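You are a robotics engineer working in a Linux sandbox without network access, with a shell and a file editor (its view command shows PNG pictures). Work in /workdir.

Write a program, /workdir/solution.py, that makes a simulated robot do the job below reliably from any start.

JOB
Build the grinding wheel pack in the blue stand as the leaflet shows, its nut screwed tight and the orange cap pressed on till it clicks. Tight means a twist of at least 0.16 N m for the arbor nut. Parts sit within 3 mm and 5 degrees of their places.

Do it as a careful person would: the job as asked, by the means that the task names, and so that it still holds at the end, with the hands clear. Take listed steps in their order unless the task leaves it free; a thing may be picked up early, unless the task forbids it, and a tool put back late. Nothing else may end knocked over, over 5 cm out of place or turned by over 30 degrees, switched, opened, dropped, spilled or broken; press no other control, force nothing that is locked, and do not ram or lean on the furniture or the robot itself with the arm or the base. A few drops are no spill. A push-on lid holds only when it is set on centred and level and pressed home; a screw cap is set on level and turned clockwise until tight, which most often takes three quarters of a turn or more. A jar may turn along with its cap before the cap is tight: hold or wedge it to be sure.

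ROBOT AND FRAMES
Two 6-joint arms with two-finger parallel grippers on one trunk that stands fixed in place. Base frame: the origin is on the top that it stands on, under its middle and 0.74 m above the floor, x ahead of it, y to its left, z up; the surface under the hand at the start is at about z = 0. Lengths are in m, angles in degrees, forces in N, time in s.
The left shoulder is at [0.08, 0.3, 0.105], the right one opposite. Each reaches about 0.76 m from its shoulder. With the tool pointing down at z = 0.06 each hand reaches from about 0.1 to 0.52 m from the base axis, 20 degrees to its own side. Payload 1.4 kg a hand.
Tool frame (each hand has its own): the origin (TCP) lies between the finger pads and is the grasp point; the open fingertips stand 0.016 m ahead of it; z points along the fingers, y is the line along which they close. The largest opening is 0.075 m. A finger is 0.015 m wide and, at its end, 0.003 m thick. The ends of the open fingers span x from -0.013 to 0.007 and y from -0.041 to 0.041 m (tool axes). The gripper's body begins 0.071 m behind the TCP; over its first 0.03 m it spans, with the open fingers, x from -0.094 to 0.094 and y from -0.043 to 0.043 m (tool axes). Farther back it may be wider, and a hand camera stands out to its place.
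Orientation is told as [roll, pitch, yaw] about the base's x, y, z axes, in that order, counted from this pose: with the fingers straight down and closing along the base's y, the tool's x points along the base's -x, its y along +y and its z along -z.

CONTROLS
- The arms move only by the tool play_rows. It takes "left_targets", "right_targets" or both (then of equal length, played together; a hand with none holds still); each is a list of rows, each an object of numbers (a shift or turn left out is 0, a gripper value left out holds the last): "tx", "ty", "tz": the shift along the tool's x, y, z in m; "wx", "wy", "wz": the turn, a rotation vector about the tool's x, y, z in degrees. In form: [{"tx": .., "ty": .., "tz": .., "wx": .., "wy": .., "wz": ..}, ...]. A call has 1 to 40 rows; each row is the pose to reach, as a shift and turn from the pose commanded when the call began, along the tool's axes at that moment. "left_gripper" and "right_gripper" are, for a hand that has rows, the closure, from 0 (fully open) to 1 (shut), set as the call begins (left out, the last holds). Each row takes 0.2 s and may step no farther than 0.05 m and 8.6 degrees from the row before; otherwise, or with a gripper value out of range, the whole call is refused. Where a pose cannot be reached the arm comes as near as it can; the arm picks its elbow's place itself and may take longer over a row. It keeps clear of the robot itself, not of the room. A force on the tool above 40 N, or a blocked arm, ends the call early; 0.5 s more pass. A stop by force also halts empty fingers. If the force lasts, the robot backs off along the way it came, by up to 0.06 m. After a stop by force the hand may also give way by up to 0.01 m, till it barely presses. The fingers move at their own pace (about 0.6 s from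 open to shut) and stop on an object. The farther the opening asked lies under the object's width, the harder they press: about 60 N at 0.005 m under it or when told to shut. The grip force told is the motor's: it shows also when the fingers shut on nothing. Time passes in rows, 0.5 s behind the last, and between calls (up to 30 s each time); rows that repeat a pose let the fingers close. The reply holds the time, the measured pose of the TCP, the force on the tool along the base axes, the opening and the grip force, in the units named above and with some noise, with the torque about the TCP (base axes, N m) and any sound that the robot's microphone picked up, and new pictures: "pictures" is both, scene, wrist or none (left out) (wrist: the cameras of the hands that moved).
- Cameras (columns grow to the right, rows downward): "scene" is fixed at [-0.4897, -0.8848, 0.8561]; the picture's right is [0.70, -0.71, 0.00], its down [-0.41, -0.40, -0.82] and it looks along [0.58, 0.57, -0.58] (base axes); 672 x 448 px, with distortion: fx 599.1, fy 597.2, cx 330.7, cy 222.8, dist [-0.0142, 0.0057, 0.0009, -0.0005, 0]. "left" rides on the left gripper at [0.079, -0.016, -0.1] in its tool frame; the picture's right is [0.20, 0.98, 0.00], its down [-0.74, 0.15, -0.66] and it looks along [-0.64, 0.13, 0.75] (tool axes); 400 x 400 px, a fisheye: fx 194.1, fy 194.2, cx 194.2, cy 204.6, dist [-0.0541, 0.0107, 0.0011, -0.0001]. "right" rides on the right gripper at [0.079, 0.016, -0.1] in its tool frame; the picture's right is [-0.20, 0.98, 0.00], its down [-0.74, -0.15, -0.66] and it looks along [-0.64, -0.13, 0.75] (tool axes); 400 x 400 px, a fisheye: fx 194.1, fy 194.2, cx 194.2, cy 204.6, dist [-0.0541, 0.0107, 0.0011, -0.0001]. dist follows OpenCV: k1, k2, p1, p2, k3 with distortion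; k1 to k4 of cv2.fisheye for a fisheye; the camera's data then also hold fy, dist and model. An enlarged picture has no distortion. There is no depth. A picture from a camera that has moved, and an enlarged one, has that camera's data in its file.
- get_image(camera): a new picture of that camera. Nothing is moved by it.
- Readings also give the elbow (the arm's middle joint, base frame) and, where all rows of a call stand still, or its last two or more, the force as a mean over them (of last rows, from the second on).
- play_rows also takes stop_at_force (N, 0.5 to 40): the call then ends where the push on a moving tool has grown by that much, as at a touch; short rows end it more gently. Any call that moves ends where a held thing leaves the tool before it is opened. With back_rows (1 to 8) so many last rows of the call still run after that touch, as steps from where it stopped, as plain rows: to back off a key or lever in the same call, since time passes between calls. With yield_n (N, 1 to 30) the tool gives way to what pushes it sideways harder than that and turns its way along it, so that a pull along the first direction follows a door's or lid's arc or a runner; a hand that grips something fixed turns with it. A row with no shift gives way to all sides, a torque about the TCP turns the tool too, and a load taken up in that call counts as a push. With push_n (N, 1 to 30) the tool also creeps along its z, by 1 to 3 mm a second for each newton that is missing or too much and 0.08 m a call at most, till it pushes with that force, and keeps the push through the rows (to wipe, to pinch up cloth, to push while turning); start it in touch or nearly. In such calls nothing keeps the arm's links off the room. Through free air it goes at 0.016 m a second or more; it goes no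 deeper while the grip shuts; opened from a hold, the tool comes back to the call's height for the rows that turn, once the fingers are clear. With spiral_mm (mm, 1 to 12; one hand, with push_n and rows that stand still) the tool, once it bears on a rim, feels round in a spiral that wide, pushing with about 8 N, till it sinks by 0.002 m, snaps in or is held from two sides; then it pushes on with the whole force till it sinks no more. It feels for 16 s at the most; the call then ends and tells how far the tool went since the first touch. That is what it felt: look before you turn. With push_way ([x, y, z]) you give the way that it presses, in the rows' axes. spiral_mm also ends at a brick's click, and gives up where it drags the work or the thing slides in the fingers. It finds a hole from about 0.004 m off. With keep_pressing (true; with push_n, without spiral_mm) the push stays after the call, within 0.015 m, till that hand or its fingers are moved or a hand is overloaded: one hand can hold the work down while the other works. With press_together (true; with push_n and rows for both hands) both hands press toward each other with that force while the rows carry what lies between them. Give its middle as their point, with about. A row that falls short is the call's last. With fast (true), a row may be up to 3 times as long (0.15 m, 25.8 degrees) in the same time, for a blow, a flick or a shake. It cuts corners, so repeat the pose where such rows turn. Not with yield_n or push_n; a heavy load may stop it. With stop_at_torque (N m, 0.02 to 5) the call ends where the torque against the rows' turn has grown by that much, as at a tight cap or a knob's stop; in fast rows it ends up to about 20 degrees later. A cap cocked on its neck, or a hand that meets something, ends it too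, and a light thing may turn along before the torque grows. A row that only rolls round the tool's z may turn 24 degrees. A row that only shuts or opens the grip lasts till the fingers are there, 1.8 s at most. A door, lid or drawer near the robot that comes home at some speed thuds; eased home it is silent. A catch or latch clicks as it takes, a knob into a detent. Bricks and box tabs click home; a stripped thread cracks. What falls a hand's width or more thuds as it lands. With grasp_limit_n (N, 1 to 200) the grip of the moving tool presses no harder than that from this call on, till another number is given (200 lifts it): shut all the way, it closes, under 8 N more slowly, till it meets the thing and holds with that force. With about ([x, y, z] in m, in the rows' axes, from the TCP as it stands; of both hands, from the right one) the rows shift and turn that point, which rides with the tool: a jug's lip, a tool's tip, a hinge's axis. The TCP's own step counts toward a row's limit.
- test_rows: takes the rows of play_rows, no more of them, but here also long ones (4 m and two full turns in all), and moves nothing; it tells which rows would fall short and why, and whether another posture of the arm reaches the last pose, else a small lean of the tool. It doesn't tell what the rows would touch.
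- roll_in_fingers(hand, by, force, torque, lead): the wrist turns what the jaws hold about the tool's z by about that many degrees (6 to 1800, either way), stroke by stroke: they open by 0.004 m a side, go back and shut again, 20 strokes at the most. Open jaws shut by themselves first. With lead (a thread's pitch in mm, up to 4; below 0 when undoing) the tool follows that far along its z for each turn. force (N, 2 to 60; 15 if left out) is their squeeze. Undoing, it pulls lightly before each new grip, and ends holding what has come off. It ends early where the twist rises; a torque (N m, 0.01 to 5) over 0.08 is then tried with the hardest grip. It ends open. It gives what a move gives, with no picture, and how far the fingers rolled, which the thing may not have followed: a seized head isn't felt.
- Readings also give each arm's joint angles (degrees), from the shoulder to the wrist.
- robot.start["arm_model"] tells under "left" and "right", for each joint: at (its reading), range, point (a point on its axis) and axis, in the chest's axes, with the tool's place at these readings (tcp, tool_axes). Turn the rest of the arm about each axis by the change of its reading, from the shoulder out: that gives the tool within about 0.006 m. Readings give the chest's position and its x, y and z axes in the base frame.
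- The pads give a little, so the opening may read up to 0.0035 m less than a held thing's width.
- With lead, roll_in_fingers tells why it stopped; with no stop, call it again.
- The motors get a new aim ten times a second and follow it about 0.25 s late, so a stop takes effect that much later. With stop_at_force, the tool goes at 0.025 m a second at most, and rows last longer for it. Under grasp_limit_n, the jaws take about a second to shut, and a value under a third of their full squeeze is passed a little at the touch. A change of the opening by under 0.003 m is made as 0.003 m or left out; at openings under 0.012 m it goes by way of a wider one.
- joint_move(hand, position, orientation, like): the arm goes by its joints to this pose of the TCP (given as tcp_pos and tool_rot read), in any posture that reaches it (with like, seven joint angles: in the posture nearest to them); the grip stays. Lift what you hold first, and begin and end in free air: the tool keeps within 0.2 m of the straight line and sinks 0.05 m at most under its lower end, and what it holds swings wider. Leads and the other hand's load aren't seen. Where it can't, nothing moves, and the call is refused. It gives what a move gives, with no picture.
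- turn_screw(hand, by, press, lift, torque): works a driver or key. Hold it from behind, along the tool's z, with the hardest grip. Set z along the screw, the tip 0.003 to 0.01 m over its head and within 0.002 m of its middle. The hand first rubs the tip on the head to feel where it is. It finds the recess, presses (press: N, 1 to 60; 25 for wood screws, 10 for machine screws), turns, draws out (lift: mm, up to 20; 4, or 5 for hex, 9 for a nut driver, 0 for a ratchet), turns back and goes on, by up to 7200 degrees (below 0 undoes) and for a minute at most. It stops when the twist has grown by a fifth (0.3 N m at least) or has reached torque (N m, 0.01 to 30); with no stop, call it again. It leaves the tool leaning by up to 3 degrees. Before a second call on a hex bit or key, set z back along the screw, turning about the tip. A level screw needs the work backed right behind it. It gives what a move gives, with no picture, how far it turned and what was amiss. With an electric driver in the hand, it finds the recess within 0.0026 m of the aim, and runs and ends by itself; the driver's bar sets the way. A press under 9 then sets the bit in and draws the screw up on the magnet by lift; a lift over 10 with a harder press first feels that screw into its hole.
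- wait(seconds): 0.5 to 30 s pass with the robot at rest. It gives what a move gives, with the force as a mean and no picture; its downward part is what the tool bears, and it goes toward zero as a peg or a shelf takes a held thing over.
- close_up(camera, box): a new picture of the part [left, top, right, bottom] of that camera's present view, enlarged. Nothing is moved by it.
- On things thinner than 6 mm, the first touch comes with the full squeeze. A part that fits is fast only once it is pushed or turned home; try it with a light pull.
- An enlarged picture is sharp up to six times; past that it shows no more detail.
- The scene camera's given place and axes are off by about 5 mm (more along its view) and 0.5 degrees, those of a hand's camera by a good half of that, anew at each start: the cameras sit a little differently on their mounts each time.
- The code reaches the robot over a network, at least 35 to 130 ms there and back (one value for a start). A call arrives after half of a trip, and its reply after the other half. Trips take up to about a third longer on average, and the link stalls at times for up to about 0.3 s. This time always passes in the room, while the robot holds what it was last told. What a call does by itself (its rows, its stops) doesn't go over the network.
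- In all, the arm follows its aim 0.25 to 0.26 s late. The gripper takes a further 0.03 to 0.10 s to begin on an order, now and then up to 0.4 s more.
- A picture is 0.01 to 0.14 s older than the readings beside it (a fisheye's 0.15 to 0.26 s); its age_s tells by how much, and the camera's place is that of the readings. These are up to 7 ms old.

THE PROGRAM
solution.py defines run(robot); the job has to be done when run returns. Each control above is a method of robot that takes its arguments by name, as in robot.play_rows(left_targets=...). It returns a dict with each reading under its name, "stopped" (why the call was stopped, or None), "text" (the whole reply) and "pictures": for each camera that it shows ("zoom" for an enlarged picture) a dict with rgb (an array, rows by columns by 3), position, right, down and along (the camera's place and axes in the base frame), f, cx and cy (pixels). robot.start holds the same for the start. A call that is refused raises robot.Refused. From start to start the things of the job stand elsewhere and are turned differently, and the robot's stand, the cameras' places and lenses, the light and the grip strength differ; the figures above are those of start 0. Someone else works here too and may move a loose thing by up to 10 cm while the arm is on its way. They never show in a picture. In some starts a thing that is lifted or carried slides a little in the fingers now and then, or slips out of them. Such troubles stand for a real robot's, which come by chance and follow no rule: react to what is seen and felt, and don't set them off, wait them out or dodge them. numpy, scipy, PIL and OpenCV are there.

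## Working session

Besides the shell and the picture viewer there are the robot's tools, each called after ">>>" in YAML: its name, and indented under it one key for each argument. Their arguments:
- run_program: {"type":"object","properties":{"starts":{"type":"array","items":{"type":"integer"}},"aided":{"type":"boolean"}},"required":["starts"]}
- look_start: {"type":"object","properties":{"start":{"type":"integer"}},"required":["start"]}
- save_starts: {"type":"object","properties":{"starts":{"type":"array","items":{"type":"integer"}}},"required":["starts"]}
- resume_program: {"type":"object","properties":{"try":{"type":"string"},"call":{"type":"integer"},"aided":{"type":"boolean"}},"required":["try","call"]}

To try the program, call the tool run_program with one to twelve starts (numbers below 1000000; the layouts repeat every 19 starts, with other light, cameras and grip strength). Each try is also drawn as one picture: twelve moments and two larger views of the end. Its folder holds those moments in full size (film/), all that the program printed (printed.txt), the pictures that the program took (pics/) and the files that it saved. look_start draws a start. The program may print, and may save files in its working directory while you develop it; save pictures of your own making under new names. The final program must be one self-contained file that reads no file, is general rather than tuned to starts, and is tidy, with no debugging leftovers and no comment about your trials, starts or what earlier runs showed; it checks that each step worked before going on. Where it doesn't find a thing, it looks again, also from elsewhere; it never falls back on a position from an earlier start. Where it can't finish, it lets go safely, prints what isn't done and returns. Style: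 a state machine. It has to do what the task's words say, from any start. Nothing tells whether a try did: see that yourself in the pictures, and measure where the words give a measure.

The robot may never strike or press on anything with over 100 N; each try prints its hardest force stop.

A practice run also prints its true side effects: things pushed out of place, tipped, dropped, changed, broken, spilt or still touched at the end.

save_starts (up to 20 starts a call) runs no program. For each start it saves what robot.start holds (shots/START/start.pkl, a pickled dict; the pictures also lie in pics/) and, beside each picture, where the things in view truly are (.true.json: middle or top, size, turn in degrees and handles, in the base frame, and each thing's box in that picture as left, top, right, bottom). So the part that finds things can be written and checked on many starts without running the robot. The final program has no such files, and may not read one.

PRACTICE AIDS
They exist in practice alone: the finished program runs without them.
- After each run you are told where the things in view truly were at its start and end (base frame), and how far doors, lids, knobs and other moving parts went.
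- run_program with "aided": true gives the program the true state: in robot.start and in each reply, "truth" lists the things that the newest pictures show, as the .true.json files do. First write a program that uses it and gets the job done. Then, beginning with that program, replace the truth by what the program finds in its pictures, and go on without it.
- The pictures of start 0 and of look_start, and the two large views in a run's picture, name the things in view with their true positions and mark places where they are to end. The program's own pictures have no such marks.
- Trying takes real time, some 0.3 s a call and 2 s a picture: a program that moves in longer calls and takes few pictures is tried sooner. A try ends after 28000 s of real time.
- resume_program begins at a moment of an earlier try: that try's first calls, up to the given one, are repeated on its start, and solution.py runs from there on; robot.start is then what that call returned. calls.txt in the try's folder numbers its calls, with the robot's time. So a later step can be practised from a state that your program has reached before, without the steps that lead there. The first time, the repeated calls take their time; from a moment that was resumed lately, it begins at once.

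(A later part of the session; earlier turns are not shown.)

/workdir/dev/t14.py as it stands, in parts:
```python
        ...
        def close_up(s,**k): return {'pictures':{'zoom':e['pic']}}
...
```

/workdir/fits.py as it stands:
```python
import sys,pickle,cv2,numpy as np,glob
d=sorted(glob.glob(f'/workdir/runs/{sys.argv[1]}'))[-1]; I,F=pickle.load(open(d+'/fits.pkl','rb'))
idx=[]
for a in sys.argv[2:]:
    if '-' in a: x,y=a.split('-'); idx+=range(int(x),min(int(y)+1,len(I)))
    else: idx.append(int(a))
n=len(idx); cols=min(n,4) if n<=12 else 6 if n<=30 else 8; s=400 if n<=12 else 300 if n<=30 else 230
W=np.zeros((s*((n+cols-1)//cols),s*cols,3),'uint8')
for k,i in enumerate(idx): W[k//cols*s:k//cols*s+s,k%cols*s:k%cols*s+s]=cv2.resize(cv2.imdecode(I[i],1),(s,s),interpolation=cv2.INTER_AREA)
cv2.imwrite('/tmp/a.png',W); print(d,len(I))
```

```bash
cd /workdir; cat runs/*/log.txt | grep TEXT | grep -v "fall short\|out of reach" | sed 's/^\[[0-9 s]*\] *//; s/[0-9.]\+/N/g' | sort | uniq -c | sort -rn | cut -c1-330 | head -30; grep -h -A4 "== check" runs/02[24]*/log.txt | grep "fit#" | grep -v " stand " | cut -c1-170 | sed 's/^.*fit#[0-9]* //' | sort | head -70
```

```text
    222 TEXT play_rows ['stops so far: N']
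      4 TEXT play_rows ['heard: snap']
      2 TEXT play_rows ['the right forearm leant on something, up to N N']
      1 TEXT play_rows ['the right forearm leant on something, up to N N', 'hardest press of base, trunk or arm so far: N N']
      1 TEXT play_rows ['stops so far: N, the hardest at N N', 'stopped in row N (right hand): the force on the tool passed its limit at N N (the readings are from after the stop); the commanded pose is now the measured one']
      1 TEXT play_rows ['stops so far: N', 'stopped in row N (left hand): the arm was blocked (hand on something outside); the commanded pose is now the measured one']
      1 TEXT play_rows ['heard: thud']
      1 TEXT play_rows ['heard: snap', 'stops so far: N']
      1 TEXT joint_move ['the right forearm leant on something, up to N N', 'hardest press of base, trunk or arm so far: N N']
      1 TEXT joint_move ['stops so far: N, the hardest at N N']
      1 TEXT joint_move ['stops so far: N']
arbor m 0.26 at [ 279.2 -164.6   21.8] tilt 2.2 moved [ 0.8 -1.2 -2.9  2.3 -0.1 -0.3] | vs truth [  6.   18.5 -11.3] tilt 19
arbor m 0.57 at [285.9 -77.6  24.7] tilt 0.4 moved [ 0.3 -0.9  0.8 -0.2  0.3 -0.1] | vs truth [ 4.4 -0.5 -0.3] tilt 0
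arbor m 0.63 at [300.3 -82.9  25.9] tilt 0.3 moved [-0.3 -0.2  0.6 -0.  -0.  -0. ] | vs truth [2.6 4.4 0.9] tilt 0
arbor m 0.65 at [242.1 -97.7  25.1] tilt 0.4 moved [-0.2 -0.4  0.6 -0.4  0.3  0. ] | vs truth [-5.5  2.6  0.1] tilt 0
arbor m 0.67 at [244.4 -99.5  25.4] tilt 0.2 moved [ 0.7 -0.3  1.  -0.2  0.1 -0.1] | vs truth [-3.4  1.8  0.4] tilt 0
arbor m 0.68 at [300.7  31.3  24.9] tilt 0.3 moved [ 0.3 -0.6  1.2 -0.  -0.1 -0. ] | vs truth [ 2.4 -2.  -0.1] tilt 0
arbor m 0.69 at [ 303.6 -182.7   24.8] tilt 0.3 moved [ 0.2  0.   0.1  0.2  0.2 -0. ] | vs truth [10.8 -3.9 -0.2] tilt 0
arbor m 0.69 at [ 304.1 -183.1   24.6] tilt 0.3 moved [ 0.  -0.3 -0.2  0.2  0.2 -0. ] | vs truth [11.5 -4.3 -0.4] tilt 0
arbor m 0.71 at [274.5 112.3  26.7] tilt 0.4 moved [-0.2 -0.6  1.7 -0.5  0.4 -0. ] | vs truth [-9.  -1.5  1.7] tilt 0
arbor m 0.72 at [265.8 135.9  24.4] tilt 0.6 moved [-0.   0.2 -0.2 -0.4  0.2  0. ] | vs truth [ 1.5  3.3 -0.6] tilt 0
arbor nut m 0.62 at [265.3 136.9 159.9] tilt 0.5 moved [ 0.   0.5  0.6 -0.5  0.   0. ] | vs truth [0.3 5.  0.9] tilt 0
arbor nut m 0.64 at [ 303.8 -184.2  159.4] tilt 0.4 moved [ 0.  -0.   0.3 -0.3 -0.5 -0. ] | vs truth [10.8 -5.2  0.4] tilt 0
arbor nut m 0.64 at [275.5 113.  159.3] tilt 0.4 moved [ 0.6  0.1  0.2 -0.3 -0.1  0. ] | vs truth [-8.5 -1.   0.3] tilt 0
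arbor nut m 0.66 at [286.5 -78.5 158.7] tilt 0.9 moved [-0.2  0.   0.6  0.7 -0.7 -0. ] | vs truth [ 4.5 -1.5 -0.3] tilt 0
arbor nut m 0.72 at [299.7  31.4 158.3] tilt 0.4 moved [ 0.   0.4  0.3 -0.3 -0.1 -0. ] | vs truth [ 2.7 -1.5 -0.7] tilt 0
blue spacer m 0.10 at [ 279.1 -166.    85.3] tilt 2.4 moved [ 0.6 -0.9  0.5  2.2  0.9 -0. ] | vs truth [ 10.2 -46.2  64.8] tilt 180
blue spacer m 0.71 at [301.8 -82.9  85.4] tilt 0.9 moved [ 0.1 -0.   0.9 -0.7 -0.4  0. ] | vs truth [ 3.7  4.2 -0.1] tilt 0
blue spacer m 0.77 at [ 304.4 -182.6   84.7] tilt 0.8 moved [ 0.3  0.1 -0.4  0.1 -1.  -0. ] | vs truth [11.3 -3.6 -0.8] tilt 0
blue spacer m 0.77 at [ 304.6 -183.1   84.8] tilt 0.8 moved [ 0.1  0.3 -0.2  0.  -1.  -0. ] | vs truth [11.5 -4.1 -0.7] tilt 0
blue spacer m 0.77 at [276.5 112.   85. ] tilt 0.5 moved [-0.2 -0.2  0.8  0.  -0.3 -0. ] | vs truth [-7.5 -1.1 -0.5] tilt 0
blue spacer m 0.77 at [286.9 -77.2  84.6] tilt 1.0 moved [-0.1  0.5  0.4  0.5 -0.8  0.2] | vs truth [ 4.8 -0.3 -0.9] tilt 0
blue spacer m 0.77 at [299.7  31.7  84.4] tilt 1.0 moved [-0.1 -0.1  0.7  0.6 -0.8 -0. ] | vs truth [ 2.6 -1.4 -1.1] tilt 0
blue spacer m 0.87 at [266.5 136.4  84.9] tilt 0.5 moved [ 0.4  0.6 -0.1  0.4 -0.3 -0. ] | vs truth [ 0.5  3.4 -0.6] tilt 0
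brass washer m 0.64 at [275.2 112.1 150.7] tilt 0.4 moved [ 0.  -0.2  0.4 -0.2  0.  -0. ] | vs truth [-8.8 -0.9  0.7] tilt 0
brass washer m 0.67 at [ 303.3 -183.5  150.7] tilt 0.3 moved [-0.8 -0.1  0.5  0.3 -0.1  0. ] | vs truth [10.3 -4.5  0.7] tilt 0
brass washer m 0.67 at [ 304.1 -183.2  150.5] tilt 0.5 moved [ 0.1  0.1  0.5  0.2 -0.1 -0. ] | vs truth [10.1 -5.2  0.5] tilt 0
brass washer m 0.67 at [299.7  30.9 150.1] tilt 0.3 moved [-0.1  0.3  0.8 -0.2 -0.1  0. ] | vs truth [ 1.7 -2.1  0.1] tilt 0
brass washer m 0.69 at [266.2 137.7 150.8] tilt 0.4 moved [-0.1  0.1  0.5 -0.1 -0.3 -0. ] | vs truth [0.2 4.8 0.8] tilt 0
brass washer m 0.71 at [284.  -77.2 151.5] tilt 0.2 moved [-0.5  0.2  0.8  0.1 -0.2  0. ] | vs truth [ 2.  -0.2  1.5] tilt 0
first red spacer m 0.15 at [ 278.1 -165.1   60.7] tilt 1.5 moved [ 0.5 -1.6 -4.1  0.1  1.4 -0.3] | vs truth [-123.8  -43.1   60.7] tilt 0
first red spacer m 0.53 at [ 304.8 -183.6   65.1] tilt 1.0 moved [-0.   0.2  0.1  0.2 -1.   0.1] | vs truth [11.7 -4.6  0.1] tilt 0
first red spacer m 0.57 at [242.2 -96.7  65. ] tilt 0.7 moved [ 0.2  0.5  0.2  0.5 -0.7  0. ] | vs truth [-5.8  3.2  0. ] tilt 0
first red spacer m 0.58 at [301.  -82.   65.5] tilt 0.6 moved [ 0.1  0.5  0.1  0.6 -0.6  0. ] | vs truth [2.9 3.9 0.5] tilt 0
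first red spacer m 0.60 at [245.3 -99.7  65.6] tilt 0.9 moved [ 0.5 -0.   0.5  0.8 -0.5 -0. ] | vs truth [-2.8  1.2  0.6] tilt 0
first red spacer m 0.60 at [276.4 112.5  65.3] tilt 0.9 moved [-0.3 -0.1  1.   0.9 -1.  -0. ] | vs truth [-7.6 -1.6  0.3] tilt 0
first red spacer m 0.63 at [ 305.1 -182.5   65.1] tilt 0.6 moved [ 0.8  0.5  0.4  0.4 -0.4 -0. ] | vs truth [11.  -3.6  0.1] tilt 0
first red spacer m 0.65 at [286.4 -76.9  65. ] tilt 0.3 moved [ 0.4  0.6  0.9  0.2 -0.2 -0. ] | vs truth [4.4 0.1 0. ] tilt 0
first red spacer m 0.65 at [300.7  31.4  64.2] tilt 1.2 moved [ 0.2  0.1 -0.1  0.9 -0.5 -0. ] | vs truth [ 2.7 -1.7 -0.8] tilt 0
first red spacer m 0.68 at [266.4 136.7  64.3] tilt 1.4 moved [-0.   0.4  1.7  0.8 -0.3  0.1] | vs truth [ 1.4  4.5 -0.7] tilt 0
gold flat wheel m 0.08 at [ 277.8 -160.    69.9] tilt 0.5 moved [-0.4  3.2 -4.7  0.1 -0.7  0.7] | vs truth [-128.3   12.    69.9] tilt 180
gold flat wheel m 0.85 at [ 306.7 -182.7   76.3] tilt 0.3 moved [ 0.  -0.3  0.5 -0.1 -0.   0. ] | vs truth [13.7 -3.7  1.3] tilt 0
gold flat wheel m 0.87 at [ 305.8 -182.6   75.7] tilt 0.5 moved [ 0.3 -0.7  0.6 -0.  -0.1  0. ] | vs truth [12.8 -3.6  0.7] tilt 0
gold flat wheel m 0.87 at [284.7 -77.4  75.5] tilt 0.3 moved [-0.5  0.8  1.3 -0.  -0.1  0. ] | vs truth [ 2.8 -0.4  0.5] tilt 0
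gold flat wheel m 0.87 at [300.4 -83.2  75.6] tilt 0.5 moved [-0.8  1.1  1.4  0.   0.2 -0. ] | vs truth [2.5 3.8 0.6] tilt 0
gold flat wheel m 0.88 at [242.8 -98.2  75.4] tilt 0.7 moved [ 0.1  0.1  0.2  0.1 -0.  -0. ] | vs truth [-5.1  1.8  0.4] tilt 0
gold flat wheel m 0.88 at [265.9 136.6  75.2] tilt 0.4 moved [ 0.2  0.1  0.   0.   0.1 -0. ] | vs truth [0.9 3.7 0.2] tilt 0
gold flat wheel m 0.88 at [275.9 113.1  75.4] tilt 0.5 moved [ 0.3  0.2 -0.   0.  -0.1  0. ] | vs truth [-8.1 -0.9  0.4] tilt 0
gold flat wheel m 0.88 at [300.6  30.3  74.8] tilt 0.3 moved [ 0.   0.3  0.9 -0.  -0.1  0. ] | vs truth [ 2.6 -2.6 -0.2] tilt 0
gold flat wheel m 0.89 at [244.9 -99.1  75.5] tilt 0.6 moved [ 0.5 -0.1 -0.   0.  -0.1 -0. ] | vs truth [-3.   1.8  0.5] tilt 0
green bevel wheel m 0.84 at [275.7 112.4 100.4] tilt 0.6 moved [ 0.  -0.2 -0.  -0.4 -0.1  0. ] | vs truth [-8.3 -0.5  0.4] tilt 0
green bevel wheel m 0.86 at [266.7 137.6 100.3] tilt 0.3 moved [ 0.6  0.   0.3 -0.1 -0.2  0. ] | vs truth [0.7 4.6 0.3] tilt 0
green bevel wheel m 0.86 at [300.3  30.4  99.3] tilt 0.3 moved [ 0.1 -0.4  0.1 -0.3 -0.1  0. ] | vs truth [ 3.4 -2.6 -0.7] tilt 0
green bevel wheel m 0.86 at [301.2 -81.9 100.2] tilt 0.4 moved [-1.2  0.4  1.   0.   0.2 -0. ] | vs truth [3.2 5.1 0.2] tilt 0
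green bevel wheel m 0.87 at [ 304.4 -183.4  100.5] tilt 0.3 moved [ 0.2  0.   0.3  0.1 -0.2 -0. ] | vs truth [11.4 -4.4  0.5] tilt 0
green bevel wheel m 0.87 at [ 304.5 -183.4   99.9] tilt 0.3 moved [ 0.2  0.1  0.   0.1 -0.3 -0. ] | vs truth [11.5 -4.4 -0.1] tilt 0
green bevel wheel m 0.87 at [284.2 -76.7 101.4] tilt 0.3 moved [-0.3  0.1  1.2 -0.1 -0.2  0. ] | vs truth [2.2 0.3 1.4] tilt 0
orange cap m 0.68 at [287.8 -78.1 173.5] tilt 0.4 moved [ 0.4  0.6  0.4  0.1 -0.  -0. ] | vs truth [ 5.9 -1.1 -0. ] tilt 0
orange cap m 0.69 at [266.1 136.3 173.1] tilt 0.4 moved [ 1.1 -0.2  0.  -0.3  0.4  0. ] | vs truth [ 1.1  4.4 -0.4] tilt 0
orange cap m 0.69 at [276.7 112.6 175.1] tilt 0.7 moved [ 0.9  1.2 -0.   0.1  0.4 -0. ] | vs truth [-7.2 -1.4  1.6] tilt 0
orange cap m 0.71 at [300.5  31.5 173.1] tilt 0.3 moved [ 0.9  1.4  0.5 -0.   0.3  0.2] | vs truth [ 3.5 -1.6 -0.4] tilt 0
purple cup wheel m 0.68 at [275.9 112.9 122.8] tilt 0.4 moved [ 0.8  0.1  0.3 -0.3 -0.2  0. ] | vs truth [-8.1 -0.1  0.3] tilt 0
purple cup wheel m 0.69 at [ 304.2 -183.4  122.4] tilt 0.1 moved [-0.1  0.3  0.5 -0.1 -0.3  0. ] | vs truth [11.2 -5.4 -0.1] tilt 0
purple cup wheel m 0.69 at [ 304.6 -184.1  122.4] tilt 0.1 moved [-0.3 -0.   0.5 -0.  -0.3 -0. ] | vs truth [11.6 -5.1 -0.1] tilt 0
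purple cup wheel m 0.70 at [299.8  30.4 121.6] tilt 0.3 moved [-0.2  0.   0.6 -0.2 -0.2  0. ] | vs truth [ 1.8 -1.6 -0.9] tilt 0
purple cup wheel m 0.73 at [266.2 137.3 122.2] tilt 0.2 moved [ 0.1 -0.2 -0.   0.  -0.2  0. ] | vs truth [ 0.2  5.3 -0.3] tilt 0
purple cup wheel m 0.74 at [301.9 -82.4 122.7] tilt 0.2 moved [-0.   0.4  1.4  0.   0.   0. ] | vs truth [3.9 4.6 0.2] tilt 0
purple cup wheel m 0.75 at [285.4 -76.5 123.2] tilt 0.2 moved [ 0.3  0.3  1.1  0.1 -0.2  0. ] | vs truth [2.4 0.6 0.7] tilt 0
second red spacer m 0.72 at [267.6 136.3 111.7] tilt 1.1 moved [ 0.2  0.3 -0.4  1.1 -0.6 -0. ] | vs truth [ 1.6  3.2 -0.3] tilt 0
second red spacer m 0.76 at [301.7 -83.7 112.4] tilt 0.5 moved [ 0.2  0.  -0.3  0.3 -0.6 -0. ] | vs truth [3.7 3.3 0.4] tilt 0
second red spacer m 0.80 at [ 305.  -183.3  112. ] tilt 0.6 moved [ 0.4  0.5  0.1  0.  -0.9 -0. ] | vs truth [11.9 -4.3  0. ] tilt 0
```

```bash
cd /workdir; awk '/== pick arbor nut/,0' runs/024_start11/log.txt | cut -c1-200 | head -24; python fits.py 024_start11 138-140; awk '/== pick arbor nut/,0' runs/024_start9/log.txt | cut -c1-200 | sed -n 7,18p
```

```text
[317 531s] == pick arbor nut
[317 531s]   grasp left turn 0 lean 24 lift 0.0 0.0
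[318 536s]     move r 15 miss [-2.6 -2.8  1.4 -0.8  0.2 -2. ] lead [-0.4 -0.8 -1.3  1.5 -0.6 -0.6] F [ 2.5  1.5 -3. ] T [-0.1, -0.05, -0.1] z 251.4
[319 537s]     grip (np.float64(0.054),) gap 54.4 0.0
[321 542s]     move l 15 miss [ 5.2 -1.4  5.6 -0.7 -1.4  0.2] lead [-0.5  2.  -0.6 -0.9  1.1 -0.7] F [-3.8  1.8  1. ] T [0.12, 0.08, -0.02] z 60.8
[322 542s]   fit#138 arbor nut m 0.65 at [582.  118.3  -1.6] tilt 0.5 moved [ 9.3 -3.6 -2.2  0.3 -0.5 -0.4] | vs truth [ 19.  -12.7  -1.6] tilt 0
[322 542s]     colour arbor nut 1.00
[322 542s]   note arbor nut [582.  118.3  -1.6]
[322 542s]   grasp left turn 0 lean 24 lift 0.0 0.0
[324 544s]     move l 1 miss [ 4.1 -3.5  6.5 -1.  -1.3 -0.1] lead [-0.5  2.  -0.1  1.8 -1.1  0.8] F [0.2 0.8 1.6] T [-0.14, -0.02, 0.03] z 59.4
[325 546s]     move l 5 miss [-4.2  0.6  6.5 -0.3  0.  -0.1] lead [ 0.  -0.3 -0.8 -1.1 -1.1  0.8] F [-1.1  0.  -0.2] T [-0.09, 0.14, 0.0] z 29.3
[326 546s]   fit#139 arbor nut m 0.64 at [582.  119.1  -3. ] tilt 0.2 moved [-0.   0.8 -1.4 -0.3 -0.2  0.3] | vs truth [ 19.  -11.9  -3. ] tilt 0
[326 546s]     colour arbor nut 1.00
[326 546s]   note arbor nut [582.  119.1  -3. ]
[327 547s]     move l 2 miss [-1.2 -0.8 -0.8  0.3  0.5  0.1] lead [ 0.7  1.4  1.5 -2.2 -0.5  0.9] F [-0.3 -0.8  5.2] T [-0.04, 0.11, 0.0] z 16.6
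[328 549s]     grip (0.0,) gap 38.9 50.2
[329 551s]     move l 4 miss [ -5.6   2.8 -18.    0.8   2.6   0.1] lead [ 0.4  0.3 -1.1  0.9 -1.   0.8] F [-9.4  2.3 -3.4] T [-0.11, -0.05, 0.0] z 24.5
[330 551s]   fit#140 arbor nut m 0.23 at [571.7 120.3   4.5] tilt 10.4 moved [-5.1 -4.4 -0.7 -7.8  5.6 -1.5] | vs truth [ 17.6 -13.   -3.6] tilt 2
[330 551s] !! SETBACK the arbor nut is not where it was expected
[330 551s] == recover arbor nut
[330 551s] !! SETBACK a pose is out of reach
[330 551s] == recover arbor nut
[330 551s] !! SETBACK a pose is out of reach
[330 551s] == recover arbor nut
/workdir/runs/024_start11 141
[313 519s]   grasp left turn -20 lean 30 lift 0.0 0.0
[315 521s]     move l 1 miss [ 0.4 -0.3 -0.6  0.2 -0.1 -0.1] lead [-0.4 -1.7  1.3 -1.5  1.5  0.9] F [ 3.7 -5.1  1.6] T [0.07, 0.01, 0.1] z 60.0
[316 523s]     move l 4 miss [  2.4 -15.   18.1  -4.8  -1.2  -0.9] lead [ 0.7  2.7  2.2 -0.1 -0.4  0.8] F [-1.8  2.4 12.6] T [-1.18, -0.3, -0.15] z 50.1
[317 523s]   fit#140 arbor nut m 0.71 at [265.6  31.2   7.2] tilt 17.3 moved [-0.6 -0.2 -0.5  0.1  0.2 -0.4] | vs truth [ 2.4 -1.6  0.9] tilt 18
[317 523s]     colour arbor nut 1.00
[317 523s]   note arbor nut [265.6  31.2   7.2]
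[318 525s]     move l 4 miss [  3.4 -15.1  20.9  -4.6  -1.4  -0.9] lead [ 0.9  5.2  3.6  2.3 -2.6 -0.7] F [-4.3  3.  18.9] T [-1.79, -0.56, -0.42] z 48.5
[319 527s]     move l 4 miss [  2.4 -13.1  15.   -3.9  -1.1  -0.9] lead [ 1.1  7.1  4.5  3.4 -4.  -1.1] F [-7.4  6.2 25.1] T [-2.28, -0.78, -0.57] z 42.7
[320 529s]     move l 3 miss [  2.2 -11.9  13.6  -3.6  -1.   -0.9] lead [ 1.3  8.9  5.2  4.6 -5.2 -1.4] F [-9.7  7.2 30.8] T [-2.95, -0.95, -0.69] z 41.3
[321 530s]    TEXT play_rows ['stops so far: 1', 'stopped in row 5 (left hand): the arm was blocked (hand on something outside); the commanded pose is now the measured one']
[322 531s]    TEXT joint_move ['stops so far: 1']
[322 531s] !! SETBACK stopped in row 5 (left hand): the arm was blocked (hand on something outside); the commanded pose is now the measured one
```

View /tmp/a.png

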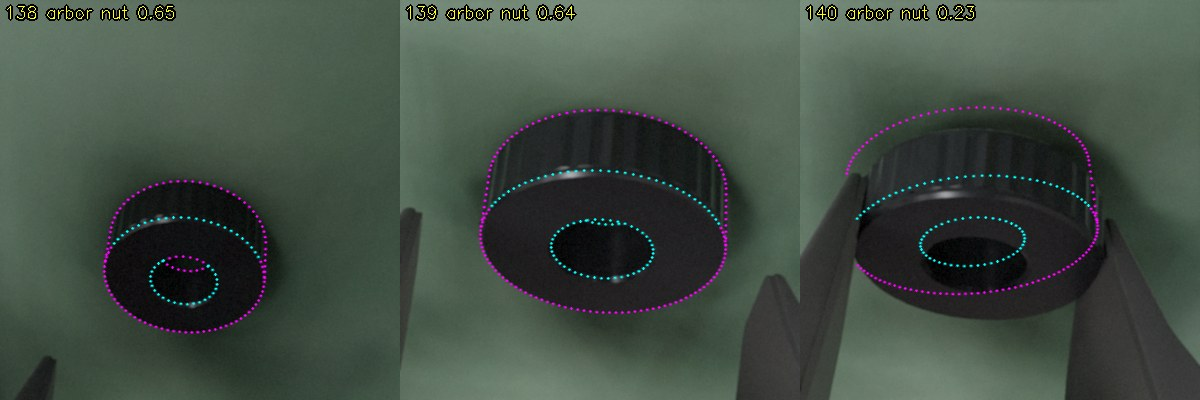

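```bash
cd /workdir; cat > solution.py <<'E'
def run(robot):
    print(robot.start['text'])
    robot.close_up(camera='scene',box=[200,90,420,290]); robot.get_image(camera='left'); robot.get_image(camera='right')
E
```

```text
(no output)
```

>>> resume_program:
  try: "024_start9"
  call: 320

```text
start 9: the program ran to its end; ended at 529 s after 3 calls; force stops 0; side effects: cup wheel is still touched; picture: runs/032_start9/film.png
truly, at the start (base frame, m): arbor stand middle [0.282, -0.077, 0.023], turned -93.0 degrees; grinding arbor middle [0.366, -0.384, 0.087], turned -85.0 degrees; red spacer middle [0.237, -0.308, 0.013], turned 51.0 degrees; gold flat wheel middle [0.377, 0.117, 0.013], turned -180.0 degrees; blue spacer middle [0.337, -0.251, 0.016], turned -146.0 degrees; green bevel wheel middle [0.379, 0.245, 0.014], turned -95.0 degrees; red spacer middle [0.236, -0.381, 0.013], turned 136.0 degrees; purple cup wheel middle [0.283, 0.303, 0.015], turned 177.0 degrees; yellow spacer middle [0.154, -0.5, 0.011], turned -125.0 degrees; brass washer middle [0.396, -0.034, 0.004], turned -89.0 degrees; arbor nut middle [0.263, 0.031, 0.012], turned -92.0 degrees; thread cap middle [0.403, -0.202, 0.013], turned 46.0 degrees; spacer board middle [0.316, -0.303, 0.015], turned -85.0 degrees; wheel board middle [0.33, 0.164, 0.007], turned -95.0 degrees; duster middle [0.286, 0.442, 0.023], its own corners [[0.331, 0.48, 0.001], [0.387, 0.384, 0.002], [0.283, 0.456, 0.058], [0.262, 0.545, 0.001]], 23% lying open; leaflet middle [0.572, -0.095, 0.133], turned -91.0 degrees
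truly, at the end (base frame, m): arbor stand middle [0.282, -0.077, 0.023], turned -93.0 degrees; grinding arbor middle [0.283, -0.077, 0.103], turned -24.0 degrees; gold flat wheel middle [0.283, -0.078, 0.08], turned 162.0 degrees; blue spacer middle [0.282, -0.077, 0.092], turned -111.0 degrees; green bevel wheel middle [0.283, -0.077, 0.106], turned -143.0 degrees; red spacer middle [0.283, -0.077, 0.07], turned -121.0 degrees; purple cup wheel middle [0.282, -0.076, 0.133], turned 47.0 degrees; yellow spacer middle [0.283, -0.077, 0.144], turned 3.0 degrees; brass washer middle [0.282, -0.077, 0.159], turned -103.0 degrees; arbor nut middle [0.263, 0.031, 0.012], turned -92.0 degrees; thread cap middle [0.403, -0.202, 0.013], turned 46.0 degrees; wheel board middle [0.33, 0.164, 0.007], turned -95.0 degrees; spacer board middle [0.316, -0.303, 0.015], turned -85.0 degrees; leaflet middle [0.572, -0.095, 0.133], turned -91.0 degrees; duster middle [0.286, 0.442, 0.023], its own corners [[0.331, 0.48, 0.001], [0.387, 0.384, 0.002], [0.283, 0.456, 0.058], [0.262, 0.545, 0.001]], 23% lying open
time_s: 528.7
left_tcp_pos: [0.2657, 0.0224, 0.0388]
left_tool_rot: [7.3, -16.7, -73.7]
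left_ft_force: [-9.2, 8.0, 29.9]
left_wrist_torque: [-2.94, -0.96, -0.72]
left_finger_gap: 0.052
left_gripper_force: 1.5
left_joint angles: [56.6, 11.6, 0.0, 111.6, 38.8, 92.1, -16.4]
left_elbow: [0.1001, 0.2388, 0.3641]
right_tcp_pos: [0.1976, -0.4764, 0.2449]
right_tool_rot: [1.4, -26.7, -54.8]
right_ft_force: [1.5, 0.0, 1.7]
right_wrist_torque: [-0.06, -0.03, -0.07]
right_finger_gap: 0.075
right_gripper_force: 0.0
right_joint angles: [-52.9, -18.7, 0.0, 93.0, 79.0, 89.4, 1.7]
right_elbow: [0.0211, -0.248, 0.3549]
left joints allow a turn about the tool's z of: [100.0, -140.0]
chest position: [-0.0002, -0.0, 0.1052]
chest axes: [[1.0, 0.0, 0.0003], [0.0, 1.0, -0.0001], [-0.0003, 0.0001, 1.0]]
```

```bash
cd /workdir; ls runs/032_start9/pics runs/032_start9/film; python -c "
from PIL import Image; import glob
I=[Image.open(f).convert('RGB') for f in sorted(glob.glob('runs/032_start9/pics/*.png'))[-3:]]
W=Image.new('RGB',(1800,600))
for k,i in enumerate(I): W.paste(i.resize((600,600)),(600*k,0))
W.save('/tmp/a.png')"
```

```text
runs/032_start9/film:
00_0s.png
01_32s.png
02_60s.png
03_82s.png
04_115s.png
05_144s.png
06_189s.png
07_244s.png
08_307s.png
09_362s.png
10_450s.png
11_529s.png

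runs/032_start9/pics:
363_zoom.json
363_zoom.png
364_left.json
364_left.png
365_right.json
365_right.png
```

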